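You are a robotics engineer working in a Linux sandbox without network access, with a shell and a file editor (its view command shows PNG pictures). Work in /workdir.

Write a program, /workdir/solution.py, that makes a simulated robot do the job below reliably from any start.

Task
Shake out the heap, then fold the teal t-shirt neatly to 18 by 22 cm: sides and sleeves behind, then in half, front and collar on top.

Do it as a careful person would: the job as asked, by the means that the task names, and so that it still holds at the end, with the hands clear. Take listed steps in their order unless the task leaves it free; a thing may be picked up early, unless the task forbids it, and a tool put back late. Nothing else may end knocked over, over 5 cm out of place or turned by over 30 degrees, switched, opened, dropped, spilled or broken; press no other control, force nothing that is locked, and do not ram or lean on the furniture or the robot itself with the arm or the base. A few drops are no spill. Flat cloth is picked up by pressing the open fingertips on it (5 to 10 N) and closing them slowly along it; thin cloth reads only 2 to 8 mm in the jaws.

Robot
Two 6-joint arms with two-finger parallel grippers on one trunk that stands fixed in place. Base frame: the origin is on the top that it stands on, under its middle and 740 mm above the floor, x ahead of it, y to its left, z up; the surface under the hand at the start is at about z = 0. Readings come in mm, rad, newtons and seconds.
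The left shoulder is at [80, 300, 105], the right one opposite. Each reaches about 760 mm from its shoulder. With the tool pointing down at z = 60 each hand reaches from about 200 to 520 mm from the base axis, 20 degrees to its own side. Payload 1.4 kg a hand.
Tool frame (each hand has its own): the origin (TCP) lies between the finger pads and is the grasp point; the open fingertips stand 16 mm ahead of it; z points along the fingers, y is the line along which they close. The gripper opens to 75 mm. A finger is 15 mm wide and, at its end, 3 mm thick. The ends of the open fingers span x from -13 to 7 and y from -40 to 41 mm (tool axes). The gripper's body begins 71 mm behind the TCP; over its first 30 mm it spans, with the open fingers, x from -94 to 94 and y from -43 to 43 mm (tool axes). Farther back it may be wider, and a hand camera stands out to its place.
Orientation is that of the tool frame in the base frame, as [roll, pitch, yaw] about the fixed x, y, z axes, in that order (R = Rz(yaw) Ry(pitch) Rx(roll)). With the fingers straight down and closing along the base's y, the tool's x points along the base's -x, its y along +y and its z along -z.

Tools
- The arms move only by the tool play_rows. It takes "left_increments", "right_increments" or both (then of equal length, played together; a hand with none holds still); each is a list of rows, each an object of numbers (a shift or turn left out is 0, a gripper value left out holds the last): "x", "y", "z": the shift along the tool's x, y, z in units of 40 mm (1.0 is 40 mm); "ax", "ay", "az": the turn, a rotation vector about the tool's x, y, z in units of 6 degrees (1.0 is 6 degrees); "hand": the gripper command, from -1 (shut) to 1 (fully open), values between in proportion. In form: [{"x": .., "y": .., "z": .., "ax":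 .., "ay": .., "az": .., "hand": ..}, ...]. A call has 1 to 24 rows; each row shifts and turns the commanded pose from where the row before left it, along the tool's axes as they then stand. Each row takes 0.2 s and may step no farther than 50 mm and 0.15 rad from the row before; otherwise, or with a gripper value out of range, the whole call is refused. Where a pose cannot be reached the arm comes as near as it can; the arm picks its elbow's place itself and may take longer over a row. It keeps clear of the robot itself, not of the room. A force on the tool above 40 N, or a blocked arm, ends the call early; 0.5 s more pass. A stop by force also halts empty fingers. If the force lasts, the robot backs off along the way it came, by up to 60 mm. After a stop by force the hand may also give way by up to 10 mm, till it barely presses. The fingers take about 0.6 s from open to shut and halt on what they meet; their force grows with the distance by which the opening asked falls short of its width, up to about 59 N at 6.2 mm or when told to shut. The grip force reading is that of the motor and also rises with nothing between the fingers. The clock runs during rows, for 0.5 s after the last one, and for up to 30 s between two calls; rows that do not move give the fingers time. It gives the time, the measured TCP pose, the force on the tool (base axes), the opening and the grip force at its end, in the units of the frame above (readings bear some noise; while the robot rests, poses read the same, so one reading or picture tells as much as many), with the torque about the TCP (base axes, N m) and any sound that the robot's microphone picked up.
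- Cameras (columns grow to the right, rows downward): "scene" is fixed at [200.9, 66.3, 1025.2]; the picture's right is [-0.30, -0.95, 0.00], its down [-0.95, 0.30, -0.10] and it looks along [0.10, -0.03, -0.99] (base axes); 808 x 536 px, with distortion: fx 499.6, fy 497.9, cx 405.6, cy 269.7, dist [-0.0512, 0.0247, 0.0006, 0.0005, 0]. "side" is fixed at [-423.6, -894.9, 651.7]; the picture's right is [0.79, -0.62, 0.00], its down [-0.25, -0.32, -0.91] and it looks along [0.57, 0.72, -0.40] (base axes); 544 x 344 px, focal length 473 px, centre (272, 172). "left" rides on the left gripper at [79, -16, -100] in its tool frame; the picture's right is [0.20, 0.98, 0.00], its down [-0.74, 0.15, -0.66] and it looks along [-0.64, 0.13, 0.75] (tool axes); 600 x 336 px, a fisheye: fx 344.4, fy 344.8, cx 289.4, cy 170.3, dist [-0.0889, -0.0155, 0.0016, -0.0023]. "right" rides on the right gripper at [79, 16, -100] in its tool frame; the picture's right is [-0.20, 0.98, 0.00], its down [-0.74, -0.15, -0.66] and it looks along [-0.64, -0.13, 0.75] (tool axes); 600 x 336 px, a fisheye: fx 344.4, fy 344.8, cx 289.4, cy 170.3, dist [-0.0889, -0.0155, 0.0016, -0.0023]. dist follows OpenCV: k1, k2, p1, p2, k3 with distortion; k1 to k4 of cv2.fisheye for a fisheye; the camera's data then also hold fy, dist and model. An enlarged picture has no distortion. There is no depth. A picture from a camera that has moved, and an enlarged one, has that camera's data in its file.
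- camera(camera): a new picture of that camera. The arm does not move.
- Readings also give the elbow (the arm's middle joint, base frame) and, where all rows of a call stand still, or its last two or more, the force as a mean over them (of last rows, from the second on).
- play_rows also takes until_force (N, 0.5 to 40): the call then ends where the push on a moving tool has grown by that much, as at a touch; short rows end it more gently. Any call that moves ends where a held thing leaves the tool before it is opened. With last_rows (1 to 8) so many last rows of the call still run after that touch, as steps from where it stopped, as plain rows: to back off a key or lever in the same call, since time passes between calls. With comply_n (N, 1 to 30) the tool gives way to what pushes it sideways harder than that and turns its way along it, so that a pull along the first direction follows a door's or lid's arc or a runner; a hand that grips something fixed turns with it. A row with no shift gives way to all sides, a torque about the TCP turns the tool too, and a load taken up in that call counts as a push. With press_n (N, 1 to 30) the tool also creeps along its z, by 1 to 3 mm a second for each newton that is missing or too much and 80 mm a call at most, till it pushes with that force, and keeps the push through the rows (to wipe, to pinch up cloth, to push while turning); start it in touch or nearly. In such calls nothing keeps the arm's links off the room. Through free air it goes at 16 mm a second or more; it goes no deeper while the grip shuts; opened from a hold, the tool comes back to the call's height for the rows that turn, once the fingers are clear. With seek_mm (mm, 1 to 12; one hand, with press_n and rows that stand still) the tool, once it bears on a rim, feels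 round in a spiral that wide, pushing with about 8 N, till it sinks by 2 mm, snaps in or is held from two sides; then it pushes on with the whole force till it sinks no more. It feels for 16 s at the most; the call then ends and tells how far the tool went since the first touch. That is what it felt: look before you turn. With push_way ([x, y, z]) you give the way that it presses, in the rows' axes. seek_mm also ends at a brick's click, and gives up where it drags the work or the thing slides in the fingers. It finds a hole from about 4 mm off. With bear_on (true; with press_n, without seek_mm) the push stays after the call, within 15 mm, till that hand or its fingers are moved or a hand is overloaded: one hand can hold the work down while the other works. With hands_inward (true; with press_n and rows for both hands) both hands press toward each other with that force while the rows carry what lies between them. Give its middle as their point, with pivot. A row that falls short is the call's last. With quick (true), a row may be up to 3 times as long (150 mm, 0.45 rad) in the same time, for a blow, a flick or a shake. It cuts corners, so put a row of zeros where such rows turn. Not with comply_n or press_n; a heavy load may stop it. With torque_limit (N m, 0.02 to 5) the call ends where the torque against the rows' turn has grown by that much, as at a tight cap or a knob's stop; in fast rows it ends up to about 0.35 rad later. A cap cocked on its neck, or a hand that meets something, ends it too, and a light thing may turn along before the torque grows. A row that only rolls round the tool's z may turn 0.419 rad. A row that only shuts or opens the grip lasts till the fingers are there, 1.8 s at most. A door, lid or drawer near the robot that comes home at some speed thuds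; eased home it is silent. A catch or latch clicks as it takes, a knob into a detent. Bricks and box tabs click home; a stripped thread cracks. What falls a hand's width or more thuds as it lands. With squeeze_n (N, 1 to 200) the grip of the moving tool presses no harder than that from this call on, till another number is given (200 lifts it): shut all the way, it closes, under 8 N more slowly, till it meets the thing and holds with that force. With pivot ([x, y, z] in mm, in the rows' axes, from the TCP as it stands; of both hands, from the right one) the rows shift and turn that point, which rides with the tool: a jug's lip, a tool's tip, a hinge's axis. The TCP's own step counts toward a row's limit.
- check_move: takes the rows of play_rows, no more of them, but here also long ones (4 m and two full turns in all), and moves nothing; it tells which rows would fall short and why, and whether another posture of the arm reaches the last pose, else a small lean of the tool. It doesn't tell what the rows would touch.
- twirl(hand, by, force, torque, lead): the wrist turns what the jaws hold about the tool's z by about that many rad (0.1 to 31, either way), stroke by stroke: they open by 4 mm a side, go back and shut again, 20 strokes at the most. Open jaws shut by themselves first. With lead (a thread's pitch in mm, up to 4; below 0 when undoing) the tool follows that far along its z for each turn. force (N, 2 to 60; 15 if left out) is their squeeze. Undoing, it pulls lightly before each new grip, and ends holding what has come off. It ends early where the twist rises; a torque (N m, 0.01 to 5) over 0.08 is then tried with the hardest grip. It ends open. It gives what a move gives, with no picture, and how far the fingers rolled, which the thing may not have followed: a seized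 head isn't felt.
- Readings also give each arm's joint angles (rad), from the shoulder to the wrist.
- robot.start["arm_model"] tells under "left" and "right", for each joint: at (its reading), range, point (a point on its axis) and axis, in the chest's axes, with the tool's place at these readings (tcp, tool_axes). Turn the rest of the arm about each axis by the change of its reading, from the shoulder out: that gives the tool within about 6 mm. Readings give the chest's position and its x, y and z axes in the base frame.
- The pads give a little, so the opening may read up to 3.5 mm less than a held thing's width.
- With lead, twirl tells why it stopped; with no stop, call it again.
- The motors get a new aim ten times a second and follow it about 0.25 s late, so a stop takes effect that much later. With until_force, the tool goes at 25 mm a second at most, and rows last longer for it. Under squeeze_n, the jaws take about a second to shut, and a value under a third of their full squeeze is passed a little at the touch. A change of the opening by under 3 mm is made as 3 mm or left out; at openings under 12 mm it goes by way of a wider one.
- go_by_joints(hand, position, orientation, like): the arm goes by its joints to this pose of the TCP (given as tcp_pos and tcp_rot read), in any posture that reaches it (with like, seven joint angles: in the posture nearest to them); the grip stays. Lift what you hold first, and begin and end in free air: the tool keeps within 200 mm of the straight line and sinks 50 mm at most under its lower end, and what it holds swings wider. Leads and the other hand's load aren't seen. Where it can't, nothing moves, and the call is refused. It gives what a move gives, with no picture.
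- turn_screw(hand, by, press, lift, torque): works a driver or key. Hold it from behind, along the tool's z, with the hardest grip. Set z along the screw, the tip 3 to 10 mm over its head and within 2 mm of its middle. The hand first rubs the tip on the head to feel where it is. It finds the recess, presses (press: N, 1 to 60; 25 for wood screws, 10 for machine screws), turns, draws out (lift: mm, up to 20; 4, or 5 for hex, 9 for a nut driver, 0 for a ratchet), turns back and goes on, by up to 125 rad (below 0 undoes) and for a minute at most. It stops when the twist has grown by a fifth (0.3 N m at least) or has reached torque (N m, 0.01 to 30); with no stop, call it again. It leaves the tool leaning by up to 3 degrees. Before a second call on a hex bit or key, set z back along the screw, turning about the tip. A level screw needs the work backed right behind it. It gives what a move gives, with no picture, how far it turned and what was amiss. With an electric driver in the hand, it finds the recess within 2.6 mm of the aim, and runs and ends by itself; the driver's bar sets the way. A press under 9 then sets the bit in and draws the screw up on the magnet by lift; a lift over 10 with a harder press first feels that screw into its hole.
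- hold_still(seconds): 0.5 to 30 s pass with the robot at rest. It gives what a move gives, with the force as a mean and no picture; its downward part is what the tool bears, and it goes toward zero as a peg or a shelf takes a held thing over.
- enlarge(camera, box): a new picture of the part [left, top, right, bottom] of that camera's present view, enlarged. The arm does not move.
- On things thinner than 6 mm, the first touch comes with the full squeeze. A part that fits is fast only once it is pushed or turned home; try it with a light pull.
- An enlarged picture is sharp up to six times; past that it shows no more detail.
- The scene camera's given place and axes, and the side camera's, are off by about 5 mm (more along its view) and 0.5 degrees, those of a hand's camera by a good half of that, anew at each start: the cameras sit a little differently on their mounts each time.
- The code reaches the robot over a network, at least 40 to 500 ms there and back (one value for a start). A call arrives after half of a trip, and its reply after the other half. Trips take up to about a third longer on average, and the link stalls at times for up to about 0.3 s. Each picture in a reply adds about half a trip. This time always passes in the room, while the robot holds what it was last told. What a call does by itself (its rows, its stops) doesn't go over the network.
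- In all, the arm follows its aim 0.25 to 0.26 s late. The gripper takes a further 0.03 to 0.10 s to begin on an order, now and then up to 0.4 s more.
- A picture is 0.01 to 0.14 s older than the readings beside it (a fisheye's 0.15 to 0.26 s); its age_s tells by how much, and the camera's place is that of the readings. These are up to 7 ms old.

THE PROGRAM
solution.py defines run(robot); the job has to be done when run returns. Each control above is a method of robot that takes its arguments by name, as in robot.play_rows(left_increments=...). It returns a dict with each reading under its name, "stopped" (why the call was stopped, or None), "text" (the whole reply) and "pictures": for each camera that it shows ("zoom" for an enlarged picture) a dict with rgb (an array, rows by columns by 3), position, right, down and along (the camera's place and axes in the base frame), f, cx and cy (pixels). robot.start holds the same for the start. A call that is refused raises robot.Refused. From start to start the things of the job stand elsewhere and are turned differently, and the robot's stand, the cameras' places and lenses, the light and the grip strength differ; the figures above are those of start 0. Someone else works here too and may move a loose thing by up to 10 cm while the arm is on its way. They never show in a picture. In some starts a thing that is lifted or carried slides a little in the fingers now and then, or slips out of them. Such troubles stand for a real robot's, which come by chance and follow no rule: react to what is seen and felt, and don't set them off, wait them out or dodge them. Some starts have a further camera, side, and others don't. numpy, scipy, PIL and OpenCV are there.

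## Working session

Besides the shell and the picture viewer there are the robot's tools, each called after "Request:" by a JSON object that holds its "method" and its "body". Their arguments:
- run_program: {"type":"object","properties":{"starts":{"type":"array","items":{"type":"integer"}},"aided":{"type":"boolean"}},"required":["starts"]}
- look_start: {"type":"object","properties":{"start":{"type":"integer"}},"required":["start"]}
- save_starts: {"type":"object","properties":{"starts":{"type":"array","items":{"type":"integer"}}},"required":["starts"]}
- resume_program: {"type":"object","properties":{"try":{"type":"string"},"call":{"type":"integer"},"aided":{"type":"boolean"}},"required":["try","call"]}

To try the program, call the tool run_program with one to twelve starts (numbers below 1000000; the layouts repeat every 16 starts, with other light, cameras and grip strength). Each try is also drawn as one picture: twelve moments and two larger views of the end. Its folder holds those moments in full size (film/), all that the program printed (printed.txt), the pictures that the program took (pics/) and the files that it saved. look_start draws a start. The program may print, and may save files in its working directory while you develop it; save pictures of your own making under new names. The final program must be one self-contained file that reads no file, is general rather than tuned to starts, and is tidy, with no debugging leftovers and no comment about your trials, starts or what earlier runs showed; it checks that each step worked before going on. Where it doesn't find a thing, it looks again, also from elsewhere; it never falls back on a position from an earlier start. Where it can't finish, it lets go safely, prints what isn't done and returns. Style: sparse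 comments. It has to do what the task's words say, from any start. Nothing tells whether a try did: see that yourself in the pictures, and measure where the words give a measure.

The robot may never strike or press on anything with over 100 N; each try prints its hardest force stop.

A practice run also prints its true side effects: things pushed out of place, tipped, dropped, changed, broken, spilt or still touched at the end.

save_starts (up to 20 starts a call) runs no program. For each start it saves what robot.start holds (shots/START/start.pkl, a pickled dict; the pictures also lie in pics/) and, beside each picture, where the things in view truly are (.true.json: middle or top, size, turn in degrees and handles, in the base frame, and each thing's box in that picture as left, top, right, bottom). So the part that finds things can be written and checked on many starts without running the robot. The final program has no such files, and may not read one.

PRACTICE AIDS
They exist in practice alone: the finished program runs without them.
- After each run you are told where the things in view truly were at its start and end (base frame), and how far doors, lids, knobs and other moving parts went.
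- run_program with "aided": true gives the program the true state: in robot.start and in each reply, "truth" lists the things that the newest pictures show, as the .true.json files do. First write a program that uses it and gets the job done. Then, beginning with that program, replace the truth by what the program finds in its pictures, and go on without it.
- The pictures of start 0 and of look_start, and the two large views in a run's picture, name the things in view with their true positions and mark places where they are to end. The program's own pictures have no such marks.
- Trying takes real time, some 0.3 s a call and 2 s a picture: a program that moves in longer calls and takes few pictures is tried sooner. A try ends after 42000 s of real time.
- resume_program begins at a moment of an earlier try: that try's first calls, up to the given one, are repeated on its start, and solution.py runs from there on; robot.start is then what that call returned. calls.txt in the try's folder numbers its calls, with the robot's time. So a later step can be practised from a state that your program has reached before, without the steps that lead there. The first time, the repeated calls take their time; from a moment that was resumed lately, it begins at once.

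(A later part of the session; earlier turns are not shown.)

```bash
cd /workdir && cat dev/part1.py
```

```text
"""Shake out a heaped t-shirt and fold it to 18 by 22 cm, front and collar on top.

Lengths are in mm in the base frame. Poses are those of the fingertips.
"""
import re
from collections import namedtuple

import cv2
import numpy as np
from scipy.spatial.transform import Rotation
from scipy.stats import theilslopes

FOLDED_WIDTH, FOLDED_LENGTH = 180.0, 220.0
STRIP_WIDTH = FOLDED_WIDTH - 4  # the two halves never lie quite flush
SHIRT_LENGTH = 2 * FOLDED_LENGTH - 12

SIDES = ("left", "right")
SIGN = {"left": 1.0, "right": -1.0}
OTHER = {"left": "right", "right": "left"}
UP = np.array([0.0, 0.0, 1.0])

Pose = namedtuple("Pose", "tip axes gap", defaults=[None])


class Setback(Exception):
    """A step did not work out; the job goes on from what is then seen and felt."""


def unit(vector):
    return np.asarray(vector, float) / max(np.linalg.norm(vector), 1e-9)


def angle(vector):
    return np.arctan2(vector[1], vector[0])


def heading(turn):
    return np.array([np.cos(turn), np.sin(turn)])


def spin(vector):
    return cv2.Rodrigues(np.asarray(vector, float))[0]


def turn_between(axes, other):
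    return Rotation.from_matrix(axes.T @ other).as_rotvec()


def at(xy, z):
    return np.array([xy[0], xy[1], z], float)


def swing(start, line, low, rows):
    """Places and heights of a pinch that turns cloth over a fold line; taut only at its low end."""
    radius = start - line
    turned = (np.pi - np.arcsin(min(low / radius, 0.8))) * np.arange(1, rows + 1) / rows
    slack = 1 - 0.12 * np.sin(np.pi * turned / turned[-1])
    return np.c_[line + radius * slack * np.cos(turned), radius * slack * np.sin(turned)]


def straight(places, values, least=-np.inf, most=np.inf):
    """A line through the credible values, despite strays; level if they lie close together."""
    credible = (values > least) & (values < most)
    places, values = places[credible], values[credible]
    if len(places) < 5:
        return np.poly1d([0.0])
    slope = theilslopes(values, places)[0] if np.ptp(places) > 80 else 0.0
    return np.poly1d([slope, np.median(values - slope * places)])


# ---------------------------------------------------------------- arm geometry

UPPER_ARM, FOREARM, WRIST, ELBOW_BEND = 264.0, 252.3, 74.0, 0.2403
TCP_TO_TIP = np.array([-3.0, 0.0, 16.0])
TIP_TO_WRIST = np.array([-41.0, 0.0, -182.3])
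# Balls round fingertips, fingers, rail, motor and camera, then wrist motor, wrist, elbow and links.
HAND_BALLS = np.array([[0, 0, -12], [-27, 0, -51], [-59, 0, -100], [-41, 0, -156], [82, 0, -116]], float)
RADII = np.array([25, 34, 42, 33, 26, 36, 38, 48] + [36] * 3 + [48] * 3, float)


def shoulder(side):
    return np.array([60.0, 300.0 * SIGN[side], 105.0])


def azimuth(side, point):
    return angle(np.asarray(point)[:2] - shoulder(side)[:2])


def tool_axes(toward, tilt):
    """Fingers tilted from straight down toward a heading; they close level, across it."""
    return spin(UP * toward) @ spin([0.0, np.pi - tilt, 0.0])


def mirrored_axes(side, toward, tilt, roll):
    """Tool axes from degrees as they are for the left hand; the right hand gets their mirror image."""
    toward, tilt, roll = np.radians([toward * SIGN[side], tilt, roll * SIGN[side]])
    return tool_axes(toward, tilt) @ spin(UP * roll)


def posture(side, tip, axes):
    """How far the joints are from their ends, and the centres of the arm's balls."""
    wrist, root, fingers = tip + axes @ TIP_TO_WRIST, shoulder(side), axes[:, 2]
    q1 = azimuth(side, wrist)
    out, across = at(heading(q1), 0), at(heading(q1 + np.pi / 2), 0)
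    pitch = (np.arctan2(fingers @ out, fingers[2]) + 0.4 * np.pi) % (2 * np.pi) - 0.4 * np.pi
    link = out * np.sin(pitch) + UP * np.cos(pitch)
    inner = out * np.cos(pitch) - UP * np.sin(pitch)
    joint = wrist - WRIST * link
    ahead, above = (joint - root) @ out - 20, joint[2] - root[2]
    reach = np.hypot(ahead, above)
    bend = np.arccos(np.clip((reach**2 - UPPER_ARM**2 - FOREARM**2) / (2 * UPPER_ARM * FOREARM), -1, 1))
    q2 = np.arctan2(ahead, above) - np.arctan2(FOREARM * np.sin(bend), UPPER_ARM + FOREARM * np.cos(bend))
    q3 = bend + ELBOW_BEND
    q5 = np.arcsin(np.clip(fingers @ across, -1, 1))
    q6 = np.arctan2(axes[:, 0] @ np.cross(fingers, inner), axes[:, 0] @ inner)
    slack = min((UPPER_ARM + FOREARM - reach) / 150, q2 + 1.536, 2.059 - q2, 3.054 - q3,
                1.536 - abs(pitch - q2 - q3), 1.536 - abs(q5), 2.059 - abs(q6), 2.0 - abs(q1),
                ((wrist - root) @ out - 25) / 150)
    elbow = root + 20 * out + UPPER_ARM * (out * np.sin(q2) + UP * np.cos(q2))
    links = [elbow + np.outer([0.25, 0.5, 0.75], end - elbow) for end in (joint, root + 20 * out)]
    return slack, np.vstack([HAND_BALLS @ axes.T + tip, wrist - 72 * inner, joint, elbow, *links]), q6


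def room(side, tip, axes, wall):
    """Least leeway to joint ends, wall, table, camera post and arm base (rad, or 100 mm)."""
    slack, balls, _ = posture(side, tip, axes)
    x, y, z = balls[:8].T
    gaps = [wall - (balls[1:, 0] + RADII[1:]).max(), wall - tip[0] - 8,
            (balls[2:, 2] - RADII[2:]).min() + 8,
            (np.hypot(x + np.maximum(z - 100, 0) / 2, y) - RADII[:8] - np.interp(z, [60, 90], [50, 32])).min(),
            (np.hypot(*(balls - shoulder(side))[:8, :2].T) - RADII[:8])[z < 170].min(initial=999) - 65,
            np.hypot(*(tip - shoulder(side))[:2]) - 125]
    return min(slack, min(gaps) / 100)


def between(balls, others):
    return (np.linalg.norm(balls[:, None] - others, axis=2) - RADII[:, None] - RADII).min()


def leant(side, tip, axes, wall, need):
    """The axes, leant in the arm's plane as little as gives the leeway needed."""
    hinge = at(heading(azimuth(side, tip) - np.pi / 2), 0)
    best, most = axes, -np.inf
    for lean in sorted(np.arange(-0.8, 2.2, 0.04), key=abs):
        tried = spin(hinge * lean) @ axes
        leeway = room(side, tip, tried, wall)
        if leeway >= need:
            return tried
        if leeway > most + 0.004:
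            best, most = tried, leeway
    return best


def pinch_axes(side, xy, closing, wall, other_arm):
    """Best axes for a pinch that closes along about this heading, or None if out of reach."""
    tip, best, least = at(xy, 0), None, np.inf
    for off in np.linspace(-0.5, 0.5, 5):
        for toward in (closing + off - np.pi / 2, closing + off + np.pi / 2):
            for tilt in np.radians([0, 7, 14, 21, 28, 34, -7, -14, -21, -28]):
                axes = tool_axes(toward, tilt)
                _, balls, roll = posture(side, tip, axes)
                cost = abs(tilt) + 0.15 * abs(roll) + 1.5 * abs(off)
                if cost > least:
                    continue
                leeway = min(room(side, tip, axes, wall), posture(side, tip + 40 * UP, axes)[0],
                             between(balls, other_arm) / 200)
                cost += 20 * max(0.0, 0.12 - leeway)
                if leeway > 0.02 and cost < least:
                    best, least = axes, cost
    return best


# ---------------------------------------------------------------- moving

class Arms:
    """Plays way points as rows and keeps track of the commanded poses."""

    def __init__(self, robot, wall):
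        self.robot, self.state, self.wall = robot, robot.start, wall
        self.aim = {side: self.pose(side) for side in SIDES}

    def pose(self, side):
        axes = Rotation.from_euler("xyz", self.state[side + "_tcp_rot"]).as_matrix()
        return Pose(np.array(self.state[side + "_tcp_pos"]) + axes @ TCP_TO_TIP, axes)

    def tip(self, side):
        return self.pose(side).tip

    def lag(self, side):
        return self.aim[side].tip - self.tip(side)

    def balls(self, side):
        return posture(side, *self.pose(side)[:2])[1]

    def holds(self, side):
        return 0.8 < self.state[side + "_opening"] < 20

    def free(self, side, tip, gap=None, tilt=0.0):
        """A pose with the fingers in the arm's plane, as near to this tilt as it can hold them there."""
        tip = np.array(tip, float)
        return Pose(tip, leant(side, tip, tool_axes(azimuth(side, tip), tilt), self.wall, 0.1), gap)

    def like(self, side, tip, axes=None, gap=None):
        """A pose with the given or present axes, leant only if the place calls for it."""
        tip = np.array(tip, float)
        return Pose(tip, leant(side, tip, self.aim[side].axes if axes is None else axes, self.wall, 0.02), gap)

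    def parked(self, side, gap=None):
        return self.free(side, [290, 410 * SIGN[side], 165], gap)

    def pair(self, x, half_span, z, **pace):
        return dict({side: self.free(side, [x, half_span * SIGN[side], z]) for side in SIDES}, **pace)

    def path(self, steps):
        """Poses row by row. A step holds a pose per side, and "rows" or "pace" in mm a row."""
        sides = [side for side in SIDES if any(side in step for step in steps)]
        poses = {side: [self.aim[side]] for side in sides}
        for step in steps:
            legs, rows = {}, 1
            for side in sides:
                start = poses[side][-1]._replace(gap=None)
                end = step.get(side, start)
                # Turns are taken relative to the arm's plane, so the wrist never goes the long way round.
                first, last = (spin(-UP * azimuth(side, pose.tip)) @ pose.axes for pose in (start, end))
                legs[side] = start, end, first, turn_between(first, last)
                turn = max(np.linalg.norm(legs[side][3]), np.linalg.norm(turn_between(start.axes, end.axes)))
                rows = max(rows, np.linalg.norm(end.tip - start.tip) / step.get("pace", 70), turn / 0.24)
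            rows = step.get("rows") or int(np.ceil(rows))
            for side, (start, end, first, turn) in legs.items():
                for share in np.arange(1, rows) / rows:
                    tip = start.tip + (end.tip - start.tip) * share
                    axes = spin(UP * azimuth(side, tip)) @ first @ spin(turn * share)
                    poses[side].append(self.like(side, tip, axes, end.gap) if side in step else start)
                poses[side].append(end)
        return {side: row_poses[1:] for side, row_poses in poses.items()}

    @staticmethod
    def row(start, end, longest=148.0, widest=0.44):
        """A row from one pose toward another, the pose it ends in, and whether it needs haste."""
        turn = turn_between(start.axes, end.axes)
        turn *= min(1, widest / (np.linalg.norm(turn) + 1e-9))
        axes, tcp = start.axes @ spin(turn), start.tip - start.axes @ TCP_TO_TIP
        shift = start.axes.T @ (end.tip - axes @ TCP_TO_TIP - tcp)
        shift *= min(1, longest / (np.linalg.norm(shift) + 1e-9))
        row = dict(zip(("x", "y", "z", "ax", "ay", "az"), np.r_[shift / 40, np.degrees(turn) / 6].tolist()))
        if end.gap is not None:
            row["hand"] = end.gap / 37.5 - 1
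        quick = np.linalg.norm(shift) > 49.5 or np.linalg.norm(turn) > 0.148
        return row, Pose(tcp + start.axes @ shift + axes @ TCP_TO_TIP, axes), bool(quick)

    def reaches(self, *steps):
        """Asks the robot whether it can go through the steps."""
        rows = {}
        for side, poses in self.path(steps).items():
            poses = [self.aim[side]] + poses[::-(len(poses) // 24 + 1)][::-1]
            rows[side + "_increments"] = [self.row(*leg, 999, 9)[0] for leg in zip(poses, poses[1:])]
        return "fall short" not in self.robot.check_move(**rows)["text"]

    def move(self, *steps, holding=()):
        """Go through the steps; raises Setback if stopped, short of the end, or empty-handed."""
        path = self.path(steps)
        for first in range(0, len(next(iter(path.values()))), 24):
            rows, quick = {side + "_increments": [] for side in path}, False
            for side, poses in path.items():
                for pose in poses[first:first + 24]:
                    row, self.aim[side], long = self.row(self.aim[side], pose)
                    rows[side + "_increments"].append(row)
                    quick |= long
            self.state = self.robot.play_rows(quick=quick, **rows)
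            short = re.search(r"(left|right) hand out of reach\D*(\d+)", self.state["text"])
            if self.state["stopped"] or short:
                for side, poses in path.items():
                    played = short and side != short[1] and not self.state["stopped"]
                    self.aim[side] = poses[first + int(short[2]) - 1]._replace(gap=None) if played else self.pose(side)
                if any(np.linalg.norm(self.aim[side].tip - poses[-1].tip) > 25 for side, poses in path.items()) or not short:
                    raise Setback(f"a move ended early: {self.state['stopped'] or short[0]}")
        for side in holding:
            if not self.holds(side):
                raise Setback(f"the {side} hand holds no cloth")


# ---------------------------------------------------------------- seeing

CORNER = np.array([-40.0, -520.0])  # place of the top view's first pixel; a pixel is 1 mm
VIEW_SHAPE = (700, 1040)
CLOTH_HEIGHT = 5.0


def disc(radius):
    return cv2.getStructuringElement(cv2.MORPH_ELLIPSE, (2 * radius + 1, 2 * radius + 1))


def project(picture, points):
    rays = (points - picture["position"]) @ np.array([picture["right"], picture["down"], picture["along"]]).T
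    x, y = rays[..., 0] / rays[..., 2], rays[..., 1] / rays[..., 2]
    k1, k2, p1, p2, k3 = picture.get("dist", np.zeros(5))
    r2 = x * x + y * y
    gain = 1 + r2 * (k1 + r2 * (k2 + r2 * k3))
    x, y = x * gain + 2 * p1 * x * y + p2 * (r2 + 2 * x * x), y * gain + p1 * (r2 + 2 * y * y) + 2 * p2 * x * y
    return np.dstack([picture["cx"] + picture["f"] * x,
                      picture["cy"] + picture.get("fy", picture["f"]) * y]).astype(np.float32)


class Overhead:
    """Turns the scene camera's pictures into top views, set right by the arms' base plates."""

    def __init__(self, picture):
        self.eye = np.array(picture["position"])
        self.set_up(picture, 0, 1)
        grey = self.top_view(picture).mean(axis=2, dtype=np.float32)
        plates = [found for found in (self.find_plate(grey, SIGN[side]) for side in SIDES) if found]
        if plates:
            (true, seen), (true_2, seen_2) = plates[0], plates[-1]
            scale = (seen - seen_2) / (true - true_2) if len(plates) == 2 else 1
            self.set_up(picture, seen - true * scale, scale)
        self.table_edge = self.find_edge(self.top_view(picture))

    def set_up(self, picture, shift, scale):
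        x, y = np.indices(VIEW_SHAPE) + CORNER[:, None, None]
        seen = (x + 1j * y) * scale + shift
        self.lookup = project(picture, np.dstack([seen.real, seen.imag, np.full(VIEW_SHAPE, CLOTH_HEIGHT)]))
        self.covered = ((self.lookup > 1) & (self.lookup < np.array(picture["rgb"].shape[1::-1]) - 2)).all(axis=2)

    def top_view(self, picture):
        return cv2.remap(picture["rgb"], self.lookup, None, cv2.INTER_CUBIC, borderMode=cv2.BORDER_REPLICATE)

    def find_plate(self, grey, sign, reach=28):
        """True and seen place of a base plate's inner end, as complex numbers."""
        x, y = np.mgrid[15:106, 188:237]
        plate = (abs(x - 60) <= 34) & (y >= 200) & (np.hypot(abs(x - 60) - 20, y - 210) > 3)
        pattern = cv2.GaussianBlur(np.float32(~plate), (0, 0), 1.2)[:, ::int(sign)]
        row, column = int(15 - CORNER[0]) - reach, int(min(188 * sign, 236 * sign) - CORNER[1]) - reach
        window = np.s_[row:row + 91 + 2 * reach, column:column + 49 + 2 * reach]
        match = cv2.matchTemplate(grey[window], np.ascontiguousarray(pattern), cv2.TM_CCOEFF_NORMED)
        down, across = np.unravel_index(match.argmax(), match.shape)
        if match.max() < 0.8 or self.covered[window][down:down + 91, across:across + 49].mean() < 0.85:
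            return None
        true = complex(60, 205 * sign)
        return true, true + complex(down - reach, across - reach)

    def find_edge(self, top):
        """The table's far edge: the nearest sharp line of change that runs right across."""
        strip = np.s_[:, int(-170 - CORNER[1]):int(170 - CORNER[1])]
        shade = np.log(cv2.GaussianBlur(top, (0, 0), 1.0)[strip] + 20.0)
        change = np.linalg.norm(np.median(shade[6:] - shade[:-6], axis=1), axis=1)
        x = np.arange(len(change)) + 3 + CORNER[0]
        ends = (x > 330) & ((change > 0.2) | (self.covered[strip][3:-3].mean(axis=1) < 0.6))
        return x[ends].min(initial=620) + 3


class View:
    """The shirt's silhouette in a top view, and what the arms hide."""

    def __init__(self, overhead, picture, arms):
        self.top = overhead.top_view(picture)
        red, green, _ = cv2.split(cv2.GaussianBlur(np.float32(self.top), (0, 0), 1.0))
        teal = np.uint8(((green - red) / (green + red + 20) > 0.13) & overhead.covered)
        outlines = cv2.findContours(cv2.morphologyEx(teal, cv2.MORPH_OPEN, disc(2)),
                                    cv2.RETR_EXTERNAL, cv2.CHAIN_APPROX_NONE)[0]
        outlines = sorted((line for line in outlines if cv2.contourArea(line) > 1500), key=cv2.contourArea)
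        self.cloth = cv2.drawContours(np.zeros_like(teal), outlines, -1, 1, cv2.FILLED)
        self.points = np.argwhere(self.cloth) + CORNER
        self.outline = np.vstack([np.zeros((0, 2))] + [line[:, 0, ::-1] for line in outlines]) + CORNER
        self.print_area = int((cv2.erode(self.cloth, disc(6)) > teal).sum())

        hidden = np.uint8(~overhead.covered)
        for side in SIDES:
            balls = np.vstack([arms.balls(side)[:8], shoulder(side)])
            gain = (overhead.eye[2] - CLOTH_HEIGHT) / (overhead.eye[2] - balls[:, 2])
            pixels = (overhead.eye[:2] + (balls - overhead.eye)[:, :2] * gain[:, None] - CORNER)[:, ::-1]
            for a, b, radius in ((0, 1, 22), (1, 2, 45), (2, 3, 40), (4, 4, 28), (3, 5, 38), (3, 6, 38),
                                 (6, 7, 40), (7, 7, 55), (7, 8, 42)):
                cv2.line(hidden, *(tuple(map(int, pixels[end])) for end in (a, b)), 1, int(2 * radius * gain[b]))
        self.hidden = hidden > self.cloth
        self.in_view = self.sample(cv2.dilate(np.uint8(self.hidden), disc(5)), self.outline) == 0
        self.overhangs = self.points[:, 0].max(initial=0) > overhead.table_edge - 8

    @staticmethod
    def sample(image, points):
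        index = np.clip(np.round(points - CORNER).astype(int), 0, np.array(VIEW_SHAPE) - 1)
        return image[index[..., 0], index[..., 1]]

    def inward(self, place):
        return unit(self.points[np.hypot(*(self.points - place).T) < 45].mean(axis=0) - place)

    def corners(self, merit, depth):
        """Pinch places and closing headings at the outline's points of most merit, best first."""
        merit = merit - 1000.0 * ~self.in_view
        for _ in range(6):
            place = self.outline[merit.argmax()]
            inward = self.inward(place)
            yield place + depth * inward, angle(inward) + np.pi / 2
            merit = np.where(np.hypot(*(self.outline - place).T) < 70, -np.inf, merit)

    def sharpness(self, scale=15):
        return 0.5 - self.sample(cv2.GaussianBlur(np.float32(self.cloth), (0, 0), scale), self.outline)

    def lobes(self, shun=None):
        """Parts that stick out of the heap and are wide enough to pinch by themselves."""
        bulk = cv2.morphologyEx(self.cloth, cv2.MORPH_OPEN, disc(48))
        wide = cv2.dilate(cv2.morphologyEx(self.cloth, cv2.MORPH_OPEN, disc(14)), disc(2))
        if bulk.any():
            merit = self.sample(cv2.distanceTransform(1 - bulk, cv2.DIST_L2, 5), self.outline)
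        else:
            merit = np.hypot(*(self.outline - self.points.mean(axis=0)).T)
        merit = (merit + 150 * self.sharpness()) * self.sample(wide, self.outline)
        if shun is not None:
            merit = merit - 500 * (np.hypot(*(self.outline - shun[:2]).T) < 100)
        return self.corners(merit, 15)

    def tail(self, hand):
        merit = np.hypot(*(self.outline - hand[:2]).T) + 150 * self.sharpness()
        return next(self.corners(merit, 18))

    def hanging_corners(self, hand, other):
        """Corners of the cloth that trails from two hands, those on the first hand's side favoured."""
        along = unit(hand[:2] - other[:2])
        offset = self.outline - (hand[:2] + other[:2]) / 2
        depth = abs(offset @ [along[1], -along[0]])
        merit = depth + 0.1 * offset @ along + 600 * self.sharpness(18)
        return self.corners(merit - 300 * (depth < 0.55 * depth.max()), 23)

    def square_end(self):
        """Left and right corner of a hem-like square end that faces the robot, and how well it fits."""
        signs = np.where(self.cloth, 1.0, -1.0) * ~self.hidden
        signs = np.pad(np.float32(signs[::4, ::4]), 50)
        x, y = 4.0 * np.mgrid[-50:51, -50:51]
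        best = (-1.0, None)
        for turn in np.radians(np.arange(-40, 41, 2.5)):
            ahead, across = heading(turn), heading(turn + np.pi / 2)
            deep, wide = x * ahead[0] + y * ahead[1], abs(x * across[0] + y * across[1])
            for half in (135, 143, 151, 159):
                inside = np.minimum(deep, half - wide)
                pattern = np.float32(np.sign(inside) * (abs(abs(inside) - 12) < 8) * (deep < 110))
                match = cv2.matchTemplate(signs, pattern / abs(pattern).sum(), cv2.TM_CCORR)
                if match.max() > best[0]:
                    middle = 4 * np.array(np.unravel_index(match.argmax(), match.shape)) + CORNER
                    best = match.max(), {side: middle + SIGN[side] * half * across for side in SIDES}
        return best[1], best[0]

    def extreme(self, near, radius, way):
        """The outline's point farthest along a way within a circle, or the circle's centre."""
        points = self.outline[np.hypot(*(self.outline - near).T) < radius]
        if not len(points):
            return near
        return points[points @ way > (points @ way).max() - 1.5].mean(axis=0)

    def border(self, origin, along, outward, first, last):
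        """Stations along a line and how far out the cloth reaches there; hidden ones are left out."""
        s, out = (self.outline - origin) @ along, (self.outline - origin) @ outward
        bands = (np.flatnonzero(abs(s - station) < 3) for station in np.arange(first, last, 6))
        found = np.array([band[out[band].argmax()] for band in bands if len(band)], int)
        found = found[self.in_view[found]]
        return s[found], out[found]

    def differs(self, earlier):
        return cv2.erode(np.uint8((self.cloth > earlier.cloth) & ~earlier.hidden), disc(5)).sum() > 400


class Frame:
    """Axes of the shirt lying lengthwise: s from the hem toward the collar, v to the left."""

    def __init__(self, view, folded=()):
        near, far = view.points[:, 0].min(initial=999), view.points[:, 0].max(initial=0)
        if far - near < 200:
            raise Setback("the shirt does not lie lengthwise")
        self.origin, self.along, self.across = np.array([near, 0.0]), heading(0), heading(np.pi / 2)
        edges = {side: SIGN[side] * straight(*self.side(view, side, 380 if side in folded else 220)) for side in SIDES}
        middle = (edges["left"] + edges["right"]) / 2
        if len(folded) == 1:
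            middle = edges[folded[0]] - SIGN[folded[0]] * STRIP_WIDTH / 2 * np.hypot(1, edges[folded[0]][1])
        waist, neck = self.world(110, middle(110)), self.world(far - near, middle(far - near))
        if not folded and not view.overhangs:
            neck = np.mean([view.extreme(neck + [0, 65 * sign], 60, unit([1, 0.2 * sign])) for sign in SIGN.values()], axis=0)
        self.origin, self.along = waist, unit(neck - waist)
        self.across = heading(angle(self.along) + np.pi / 2)
        self.origin = self.world(-straight(*self.end(view, -1))(0), 0)
        s, v = self.local(view.points).T
        self.length = SHIRT_LENGTH if view.overhangs else s[abs(v) < 70].max(initial=0)

    def local(self, points):
        return (points - self.origin) @ np.array([self.along, self.across]).T

    def world(self, s, v):
        return self.origin + s * self.along + v * self.across

    def side(self, view, side, last, first=25):
        return view.border(self.origin, self.along, self.across * SIGN[side], first, last)

    def end(self, view, sign):
        return view.border(self.origin, self.across, self.along * sign, -66, 67)

    def reach(self, view, side, s):
        """How far the cloth reaches to one side at a station."""
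        out = self.side(view, side, s + 7, s - 6)[1]
        if not len(out):
            raise Setback("the shirt's edge is not to be seen")
        return out.max()


# ---------------------------------------------------------------- folds

class SideFold:
    """One hand turns the sleeve over while the other comes across and turns the edge near the hem.

    Places are pairs of distance from the shirt's middle and height.
    """

    POSTURES = (45, 17, -41), (45, 13, -45), (60, 12, -41), (75, 8, -35), (92, 0, -33)

    def __init__(self, arms, view, frame, side, inset, posture):
        self.arms, self.frame, self.side, self.helper = arms, frame, side, OTHER[side]
        near, self.lean, self.toward = posture
        self.station = {side: frame.length - 125, self.helper: near}
        self.opposite = straight(*frame.side(view, self.helper, 220))
        edge = {hand: frame.reach(view, side, s) for hand, s in self.station.items()}
        self.grip = self.step({side: (edge[side] - inset - 2, 0), self.helper: (edge[self.helper] - inset, 0)}, 0, 36)
        arcs = {side: swing(edge[side] - 12, STRIP_WIDTH / 2 + V["wide"][0], 25, 9),
                self.helper: swing(edge[self.helper] - 12, STRIP_WIDTH / 2 + V["wide"][1], 20, 9)}
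        self.carry = [self.step({hand: arcs[hand][row] for hand in SIDES}, (row + 1) / 9) for row in range(9)]
        self.end = {hand: arcs[hand][-1] for hand in SIDES}

    def step(self, places, share=1, gap=None, **pace):
        sign, turn = SIGN[self.side], spin(UP * angle(self.frame.along))
        axes = {self.side: spin([sign * 0.14 * share, 0, 0]) @ mirrored_axes(self.side, self.toward, 12, 0),
                self.helper: spin([0, np.radians(self.lean), 0]) @ mirrored_axes(self.helper, -90, 45 * share, -90)}
        return dict({hand: self.arms.like(hand, at(self.frame.world(self.station[hand], v * sign), z), turn @ axes[hand], gap)
                     for hand, (v, z) in places.items()}, **pace)

    def excess(self, view):
        """How far the crease still lies outside its line at each hand."""
        s, out = self.frame.side(view, self.helper, 220)
        moved = straight(s, out - self.opposite(s), -22, 15)
        s, out = self.frame.side(view, self.side, self.frame.length - 45)
        beyond = straight(s, out - STRIP_WIDTH / 2, -20, 60)
        return {hand: beyond(station) + moved(min(station, 220)) for hand, station in self.station.items()}

    def leave(self, end):
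        """The fingers open a little and smooth the flap down on their way out."""
        return [self.step(end, gap=22),
                self.step({self.side: end[self.side] + (-35, 0), self.helper: end[self.helper] + (-25, -3)}, pace=15),
                self.step({self.side: (end[self.side][0] + 10, 100), self.helper: (-100, 90)})]


class HalfFold:
    """Both hands carry the shoulders' corners to the hem, low, so that the sleeves stay in.

    Places are pairs of distance from the hem and height.
    """

    POSTURES = (-80, 26, 15), (-70, 26, 8), (-55, 28, 0)
    GRIP = -45, 33, 0

    def __init__(self, arms, frame, posture):
        self.arms, self.frame, self.posture = arms, frame, np.array(posture)
        self.held = {side: frame.local(arms.tip(side)[:2]) for side in SIDES}
        self.end = {side: np.array([2 * (FOLDED_LENGTH + V["long"]) - s, 18]) for side, (s, _) in self.held.items()}
        self.carry = [self.step({side: (self.held[side][0] - 64, 80) for side in SIDES}, 0.2, pace=30),
                      self.step({side: self.end[side] + (87, 62) for side in SIDES}, 0.8, pace=30),
                      self.step(self.end, pace=20)]

    def step(self, places, share=1, gap=None, **pace):
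        toward, tilt, lean = self.GRIP + (self.posture - self.GRIP) * share
        turn = spin(UP * angle(self.frame.along)) @ spin([0, -np.radians(lean), 0])
        aside = share * (self.held["left"][1] + self.held["right"][1]) / 2 * V["centre"]
        return dict({side: self.arms.like(side, at(self.frame.world(s, self.held[side][1] - aside), z),
                                          turn @ mirrored_axes(side, toward, tilt, 0), gap)
                     for side, (s, z) in places.items()}, **pace)

    def excess(self, view):
        v, out = self.frame.end(view, 1)
        beyond = straight(v, out - (FOLDED_LENGTH - 2), -30, 60)
        return {side: beyond(place[1]) for side, place in self.held.items()}

    def leave(self, end):
        turn = spin(UP * angle(self.frame.along))
        return [self.step(end, gap=22), self.step({side: end[side] + (-22, -3) for side in SIDES}, pace=12),
                {side: self.arms.like(side, at(self.frame.world(end[side][0], 110 * SIGN[side]), 90),
                                      turn @ mirrored_axes(side, -55, 22, 0)) for side in SIDES},
                self.arms.pair(230, 220, 120)]
```

```bash
cd /workdir && cat dev/part2.py dev/hook.py dev/exp.py
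```

```text
# ---------------------------------------------------------------- the job

class Job:
    def __init__(self, robot):
        self.robot = robot
        self.overhead = Overhead(robot.start["pictures"]["scene"])
        self.edge = self.overhead.table_edge
        # An edge that the hands overhang at rest has no wall behind it.
        self.arms = Arms(robot, self.edge if self.edge > 480 else 620)
        self.shunned, self.by_hem, self.latest = None, False, "left"
        self.regrips = self.lays = 0

    def look(self):
        return View(self.overhead, self.robot.camera(camera="scene")["pictures"]["scene"], self.arms)

    def survey(self):
        """A view with the hands out of the way, and elsewhere if the shirt is not seen then."""
        arms = self.arms
        if any(np.linalg.norm(arms.aim[side].tip - arms.parked(side).tip) > 20 for side in SIDES):
            arms.move(*self.retreat(SIDES))
        view = self.look()
        if len(view.points) < 12000:
            arms.move(arms.pair(380, 200, 300))
            view = max(view, self.look(), key=lambda seen: len(seen.points))
        if len(view.points) < 4000:
            raise Setback("the shirt is not to be seen")
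        return view

    def opening(self, sides, gap=60, poses=None):
        return {side: (poses or self.arms.aim)[side]._replace(gap=gap) for side in sides}

    def raised(self, poses, by, **pace):
        return dict({side: self.arms.like(side, tip + by * UP, axes, gap) for side, (tip, axes, gap) in poses.items()}, **pace)

    def retreat(self, sides):
        """Steps that take open hands up from the cloth and park them."""
        arms = self.arms
        rise = {side: arms.like(side, at(arms.aim[side].tip, max(arms.aim[side].tip[2], 110))) for side in sides}
        return dict(rise, pace=50), {side: arms.parked(side, 75) for side in sides}

    def let_go(self, *sides):
        self.arms.move(self.opening(sides), *self.retreat(sides))

    def grip_for(self, targets, gap):
        """Pinching poses for targets of place and closing heading; None if one is out of reach."""
        arms, grip = self.arms, {}
        poses = {side: arms.free(side, at(targets[side][0], 0), tilt=0.3) if side in targets else arms.pose(side)
                 for side in SIDES}
        for side, (place, closing) in targets.items():
            axes = pinch_axes(side, place, closing, arms.wall, posture(OTHER[side], *poses[OTHER[side]][:2])[1])
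            if axes is None or place[0] > self.edge - 12:
                return None
            poses[side] = grip[side] = Pose(at(place, 0), axes, gap)
        return grip

    def pinch(self, targets, gap, seen=None):
        grip = self.grip_for(targets, gap)
        if not grip:
            raise Setback("the place to pinch is out of reach")
        self.grasp(grip, seen)

    def grasp(self, poses, seen=None, over=85):
        """Presses open fingertips on the cloth and shuts them; seen is checked again on arrival."""
        arms = self.arms
        steps = [self.raised(poses, over)]
        if seen is not None:
            arms.move(steps.pop())
            if self.look().differs(seen):
                raise Setback("the shirt has been moved")
        arms.move(*steps, self.raised(poses, 22, pace=50), self.raised(poses, -7, rows=2))
        short = {side: 8 + arms.lag(side)[2] for side in poses if arms.lag(side)[2] > -6}
        if short:
            arms.move({side: arms.aim[side]._replace(tip=arms.aim[side].tip - UP * short[side]) for side in short})
        arms.move(self.opening(poses, 0), holding=poses)

    def shake(self, top):
        low = {side: pose._replace(tip=pose.tip - 110 * UP) for side, pose in top.items()}
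        return [dict(low, rows=1), dict(top, rows=1)] * 2 + [{"rows": 1}]

    # ---- shaking out

    def shake_out(self):
        """Goes from hold to hold until the shirt lies flat, face down, its hem toward the robot."""
        for _ in range(24):
            holding = [side for side in SIDES if self.arms.holds(side)]
            try:
                if not holding:
                    self.take_hold()
                elif len(holding) == 1:
                    self.take_tail(holding[0])
                elif not self.by_hem:
                    self.spread()
                elif self.lay_by_hem():
                    return
            except Setback as trouble:
                print("setback:", trouble)
                self.by_hem = False
                self.free_empty_hands()
        raise Setback("the shirt could not be spread out")

    def free_empty_hands(self):
        empty = [side for side in SIDES if not self.arms.holds(side)]
        if empty:
            self.let_go(*empty)

    def take_hold(self):
        view = self.survey()
        corners, fit = view.square_end()
        if fit > 0.87 and self.lays < 2 and self.grip_for(self.hem_targets(view, corners), 40):
            self.pinch(self.hem_targets(view, corners), 40, view)
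            self.by_hem = True
            return
        self.lays = 0
        for lobe in view.lobes(self.shunned):
            for side in SIDES:
                if self.grip_for({side: lobe}, 50):
                    return self.pinch({side: lobe}, 50, view)
        raise Setback("no corner of the shirt is within reach")

    @staticmethod
    def hem_targets(view, corners):
        across = unit(corners["left"] - corners["right"])
        outward = {side: unit([-across[1], across[0]] + SIGN[side] * across) for side in SIDES}
        return {side: (view.extreme(corners[side], 50, way) - 22 * way, angle(way) + np.pi / 2)
                for side, way in outward.items()}

    def take_tail(self, side):
        """Hangs the shirt from one hand, draws it out on the table and pinches its far end."""
        arms, other, sign = self.arms, OTHER[side], SIGN[side]
        x, y, z = arms.aim[side].tip

        def to(*tip, **pace):
            return {side: arms.free(side, tip), **pace}

        top = to(260, -200 * sign, 540)
        arms.move(to(max(x, 200), 0.8 * y, max(z, 170)), to(260, -40 * sign, 380), top, *self.shake(top),
                  {"rows": 1}, holding=[side])
        arms.move(to(260, -200 * sign, 480, pace=60), to(270, 60 * sign, 270, pace=60),
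                  to(280, 310 * sign, 95, pace=60), holding=[side])
        self.regrips, self.shunned = 0, None
        view = self.look()
        tail = view.tail(arms.tip(side)) if len(view.points) else None
        if tail is None or not self.grip_for({other: tail}, 45):
            arms.move(to(280, 100 * sign, 50))
            self.shunned = arms.tip(side)
            return self.let_go(side)
        self.pinch({other: tail}, 45)
        self.latest = other
        if np.linalg.norm(arms.tip(side) - arms.tip(other)) < 350:
            self.let_go(side)

    def lift(self, x, half, z):
        arms = self.arms
        rise = {side: arms.free(side, [max(tip[0], 230), tip[1], max(tip[2], 130)])
                for side, (tip, _, _) in arms.aim.items()}
        return rise, arms.pair(max(x, 300), half - 15, 280), arms.pair(x, half, z)

    def half_span(self):
        return np.linalg.norm(self.arms.tip("left") - self.arms.tip("right")) / 2

    def spread(self):
        """Shakes the shirt between both hands, lays it down and takes a better hold."""
        arms = self.arms
        half = min(self.half_span() + 8, 215)
        arms.move(*self.lift(245, half, 470), holding=SIDES)
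        while arms.lag("left")[1] - arms.lag("right")[1] < 15 and half < 245:
            half += 16
            arms.move(arms.pair(245, half, 470), holding=SIDES)
        half = self.half_span() - 10
        end = min(arms.wall - 65, self.edge + 40, 470)
        top = arms.pair(245, half, 470)
        arms.move(top, *self.shake(top), arms.pair(245, half, 400, rows=2), arms.pair(285, half, 320, rows=2),
                  arms.pair(end, half, 60, pace=50), holding=SIDES)
        view = self.look()
        self.regrips += 1
        if view.square_end()[1] > 0.87:
            self.set_down(SIDES)
        elif half < 155 and len(view.points) > 100000 and not self.lays:
            self.by_hem = True
        elif self.regrips < 3 and len(view.points) > 45000:
            self.regrip(view)
        else:
            self.set_down([OTHER[self.latest]])

    def regrip(self, view):
        """The hand nearer to the corner that hangs between the hands takes that corner instead."""
        arms = self.arms
        hands = arms.tip(self.latest), arms.tip(OTHER[self.latest])
        place, _ = next(view.hanging_corners(*hands))
        side = "left" if place[1] > 0 else "right"
        for last in (False, True):
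            arms.move(self.opening([side]), {side: arms.free(side, [400, 300 * SIGN[side], 170])})
            corners = self.look().hanging_corners(*hands)
            try:
                self.pinch({side: min(corners, key=lambda corner: np.linalg.norm(corner[0] - place))}, 42)
                self.latest = side
                return
            except Setback:
                if last:
                    raise

    def set_down(self, sides):
        """Lets go where the cloth cannot slide off the table."""
        arms = self.arms
        if max(arms.aim[side].tip[0] for side in SIDES) > self.edge - 45:
            arms.move({side: arms.free(side, [self.edge - 50, arms.aim[side].tip[1], 60]) for side in SIDES})
        self.let_go(*sides)

    def lay_by_hem(self):
        """Shakes the shirt by its hem and lays it down collar first; tells whether it then lies right."""
        arms = self.arms
        half = self.half_span() + 6
        far = min(arms.wall - 24, 535)
        near = far - 437 if self.edge > 480 else 88
        top = arms.pair(330, half, 490)
        arms.move(*self.lift(330, half, 490), *self.shake(top), holding=SIDES)

        def end(x, z, **pace):
            return dict({side: arms.like(side, [x, half * SIGN[side], z], mirrored_axes(side, -50, 4, 0))
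                         for side in SIDES}, **pace)

        arms.move(arms.pair(far - 30, half, 470, rows=4), arms.pair(far, half, 450, rows=2), arms.pair(far, half, 410, rows=2),
                  arms.pair(far - 40, half, 370, pace=35), arms.pair(300, half, 200, pace=45), end(near + 55, 40, pace=45),
                  end(near, 10, pace=30), end(near, -2), holding=SIDES)
        if self.look().print_area > 2500:
            return self.turn_about(half)
        arms.move(self.opening(SIDES, 38), end(near + 10, 60, pace=40), arms.pair(230, 220, 120), self.retreat(SIDES)[1])
        self.by_hem = False
        self.lays += 1
        return self.lies_flat(self.survey())

    def turn_about(self, half):
        """Sets the hem down crosswise and takes each corner with the other hand."""
        arms = self.arms
        x = {"left": min(165 + 1.85 * half, self.edge - 40), "right": 165}

        def crosswise(y, z, **pace):
            return dict({side: arms.free(side, [x[side], y - 38 * SIGN[side], z], tilt=0.5) for side in SIDES}, **pace)

        arms.move(*self.lift(300, half, 400), crosswise(70, 380), crosswise(10, 120, pace=45),
                  crosswise(-75, 10, pace=35), holding=SIDES)
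        corners = {OTHER[side]: arms.tip(side)[:2] for side in SIDES}
        self.let_go(*SIDES)
        view = self.survey()
        self.pinch(self.hem_targets(view, corners), 40, view)

    @staticmethod
    def lies_flat(view):
        frame = Frame(view)
        out = np.concatenate([frame.side(view, side, 220)[1] for side in SIDES])
        half = np.median(out)
        shoulders = min(frame.reach(view, side, frame.length - 115) for side in SIDES)
        print("flat?", frame.origin, frame.along, frame.length, half, np.percentile(abs(out - half), 90), shoulders)
        return (frame.length > SHIRT_LENGTH - 25 and half > 140 and np.percentile(abs(out - half), 90) < 14
                and shoulders > half - 15 and abs(frame.across[0]) < 0.2 and view.print_area < 800)

    # ---- folding

    def choose(self, folds, *lead):
        """The first way of folding that the arms can reach, with some pulling to spare."""
        for fold in folds:
            end = {hand: place - (25, 0) for hand, place in fold.end.items()}
            if self.arms.reaches(*(step(fold) for step in lead), *fold.carry, fold.step(end), *fold.leave(end)):
                return fold
            print("plan refused", self.robot.last["text"][:300])
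        raise Setback("the fold is out of reach")

    def turn_over(self, fold):
        """Carries the flap over, draws it on until the crease is seen on its line, and lets go."""
        arms, end = self.arms, fold.end
        arms.move(*fold.carry, holding=SIDES)
        for _ in range(3):
            excess = fold.excess(self.look())
            print("excess", excess)
            if max(excess.values()) < 3.5:
                break
            end = {hand: end[hand] - (np.clip(1.7 * excess[hand], 0, 40), 0) for hand in SIDES}
            arms.move(fold.step(end, pace=15), holding=SIDES)
        arms.move(*fold.leave(end), self.retreat(SIDES)[1])

    def fold_side(self, side, folded):
        for inset in (7, 12, 9):
            view = self.survey()
            frame = Frame(view, folded)
            print("frame", frame.origin, frame.along, frame.length)
            fold = self.choose((SideFold(self.arms, view, frame, side, inset, posture) for posture in SideFold.POSTURES),
                               lambda fold: self.raised(fold.grip, 60), lambda fold: fold.grip,
                               lambda fold: self.opening(SIDES, 0, fold.grip))
            try:
                self.grasp(fold.grip, view, 60)
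            except Setback as trouble:
                print("setback:", trouble)
                self.let_go(*SIDES)
                continue
            return self.turn_over(fold)
        raise Setback(f"the {side} edge could not be picked up")

    def take_shoulders(self):
        for inset in (9, 15, 12):
            view = self.survey()
            frame = Frame(view, SIDES)
            print("strip", frame.origin, frame.along, frame.length, [straight(*frame.side(view, side, 380))([0, 380]) for side in SIDES])
            grip = {}
            for side in SIDES:
                out = SIGN[side] * frame.across
                corner = view.extreme(frame.world(frame.length - 20, SIGN[side] * STRIP_WIDTH / 2), 45, unit(frame.along + 2 * out))
                grip[side] = self.arms.like(side, at(corner - inset * unit(frame.along + out), 0),
                                            spin(UP * angle(frame.along)) @ mirrored_axes(side, *HalfFold.GRIP), 36)
            try:
                self.grasp(grip, view, 60)
                return frame
            except Setback as trouble:
                print("setback:", trouble)
                self.let_go(*SIDES)
        raise Setback("the shoulders could not be picked up")

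    def fold_in_half(self):
        arms, frame = self.arms, self.take_shoulders()
        # The hem is drawn clear of the camera post's foot first.
        way = min(82 - frame.origin[0], arms.wall - 48 - max(arms.tip(side)[0] for side in SIDES))
        if way > 4:
            arms.move(dict({side: arms.like(side, at(arms.tip(side)[:2] + (way + 4) * frame.along, 14)) for side in SIDES}, pace=12),
                      holding=SIDES)
        frame.origin = frame.world(-straight(*frame.end(self.look(), -1))(0), 0)
        print("hem", frame.origin)
        self.turn_over(self.choose(HalfFold(arms, frame, posture) for posture in HalfFold.POSTURES))
        view = self.survey()
        print("folded", cv2.minAreaRect(np.float32(view.points)), len(view.points), view.print_area, np.hypot(*view.points.T).min())


# ================================================================ development only
import os, pickle, time, sys, traceback, builtins
START = int(os.getcwd().split('_start')[-1].split('_')[0]); RUN = os.path.basename(os.getcwd()).split('_')[0]
LOG = open('log.txt', 'w'); T0 = time.time(); COUNT = [0, 0]; LIMIT = [200]
np.set_printoptions(precision=2, suppress=True, linewidth=200)
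def print(*a): builtins.print(*a, file=LOG, flush=True)
class Timeout(Exception): pass
class Spy:
    def __init__(s, robot): s.r = robot; s.start = robot.start; s.Refused = robot.Refused; s.last = robot.start
    def __getattr__(s, name):
        def call(**kw):
            s.last = getattr(s.r, name)(**kw); COUNT[1] += 1; return s.last
        return call
_move = Arms.move
def move(self, *steps, **kw):
    if self.state['clock'] > LIMIT[0]: raise Timeout()
    try: _move(self, *steps, **kw)
    finally:
        r = self.state
        odd = [l for l in r['text'].split('\n') if not l.startswith(('left_', 'right_', 'chest', 'clock', 'stops so')) and 'joints allow' not in l]
        if odd: print('   !', odd)
        print(f"#{COUNT[1]} [{r['clock']:.1f}|{time.time()-T0:.0f}] {sys._getframe(1).f_code.co_name}", ' | '.join(
            f"{k[0]} {np.round(self.tip(k)).astype(int)} e{np.round(-self.lag(k)).astype(int)} F{np.round(r[k+'_force']).astype(int)} o{r[k+'_opening']} f{r[k+'_finger_force']:.0f} t{np.degrees(np.arcsin(self.pose(k).axes[2,1])):.0f}" for k in SIDES if any(k in s for s in steps)))
Arms.move = move
_look = Job.look
def px(p): return tuple(int(v) for v in (np.asarray(p)[:2] - CORNER)[::-1])
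def save(view): cv2.imwrite(view.name + '.jpg', view.im[::-1, ::-1, ::-1][60:, 160:880])
def look(self):
    view = _look(self); r = self.robot.last; p = r['pictures']['scene']; call = COUNT[1]
    f = sys._getframe(1); tag = f.f_code.co_name
    if tag == 'grasp': return view
    if tag == 'survey': tag = f.f_back.f_code.co_name
    truth = ([t for t in r.get('truth') or [] if 'shirt' in t['name']] or [None])[0]
    rec = {'scene': p, 'truth': truth, 'read': {k: v for k, v in self.arms.state.items() if k != 'pictures'}}
    view.im = view.top.copy()
    if len(view.points) and ZOOM:
        uv = View.sample(self.overhead.lookup.transpose(2, 0, 1)[0], view.outline), View.sample(self.overhead.lookup.transpose(2, 0, 1)[1], view.outline)
        box = [max(uv[0].min() - 8, 0), max(uv[1].min() - 8, 0), min(uv[0].max() + 8, 807), min(uv[1].max() + 8, 535)]
        if tag.startswith(('fold', 'lay', 'take_sh')) and f.f_code.co_name == 'survey':
            rec['zoom'] = self.robot.enlarge(camera='scene', box=[int(v) for v in box])['pictures']['zoom']
    COUNT[0] += 1; view.name = f'v{COUNT[0]:02d}_{tag}'
    pickle.dump(rec, open(view.name + '.pkl', 'wb'))
    if 'zoom' in rec: cv2.imwrite('z' + view.name[1:] + '.jpg', rec['zoom']['rgb'][..., ::-1])
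    print(f'#{call}   ', view.name, 'area', len(view.points), 'print', view.print_area, *(('open', truth['lies_open'], 'top', truth['top_z'], np.array(truth['own_corners'] + [truth['neck']]).astype(int).tolist()) if truth else ()))
    if truth:
        for q in truth['own_corners'] + [truth['neck']]: cv2.circle(view.im, px(q), 4, (255, 0, 0), 1)
    self.shown = view; save(view)
    return view
Job.look = look
_grasp = Job.grasp
def grasp(self, poses, *a):
    for k, (tip, axes, gap) in poses.items():
        d = axes[:2, 1]; xy = tip[:2]
        cv2.line(self.shown.im, px(xy + gap / 2 * d), px(xy - gap / 2 * d), (255, 255, 0), 2)
        print('    pinch', k, xy, 'closing %.0f' % np.degrees(angle(d)), 'fingers', axes[:, 2])
    save(self.shown)
    return _grasp(self, poses, *a)
Job.grasp = grasp
_path = Arms.path
def path(self, steps):
    out = _path(self, steps); least = (999,)
    for i in range(len(next(iter(out.values())))):
        now = {k: out[k][i] if k in out else self.aim[k] for k in SIDES}
        a, b = (posture(k, *now[k][:2])[1] for k in SIDES)
        d = np.linalg.norm(a[:, None] - b, axis=2) - RADII[:, None] - RADII
        least = min(least, (round(d.min()), 'row', i, 'balls', *map(int, np.unravel_index(d.argmin(), d.shape))))
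        for k in out:
            m = room(k, *now[k][:2], self.wall)
            if m < 0.0: print('    ? room', k, i, now[k].tip, round(m, 2))
    if least[0] < 15: print('    ? arms apart', least)
    return out
Arms.path = path
ZOOM = True
def run(robot):
    print('began', time.strftime('%H:%M:%S'), os.getcwd(), V)
    try: experiment(Job(Spy(robot)))
    except Exception: print(traceback.format_exc())
V = dict(wide=(24, 16), long=28, centre=1)
def experiment(job):
    LIMIT[0] = 210
    job.shake_out()
    LIMIT[0] = job.arms.state['clock'] + 100
    job.fold_side('left', ())
    job.fold_side('right', ('left',))
    job.fold_in_half()
```

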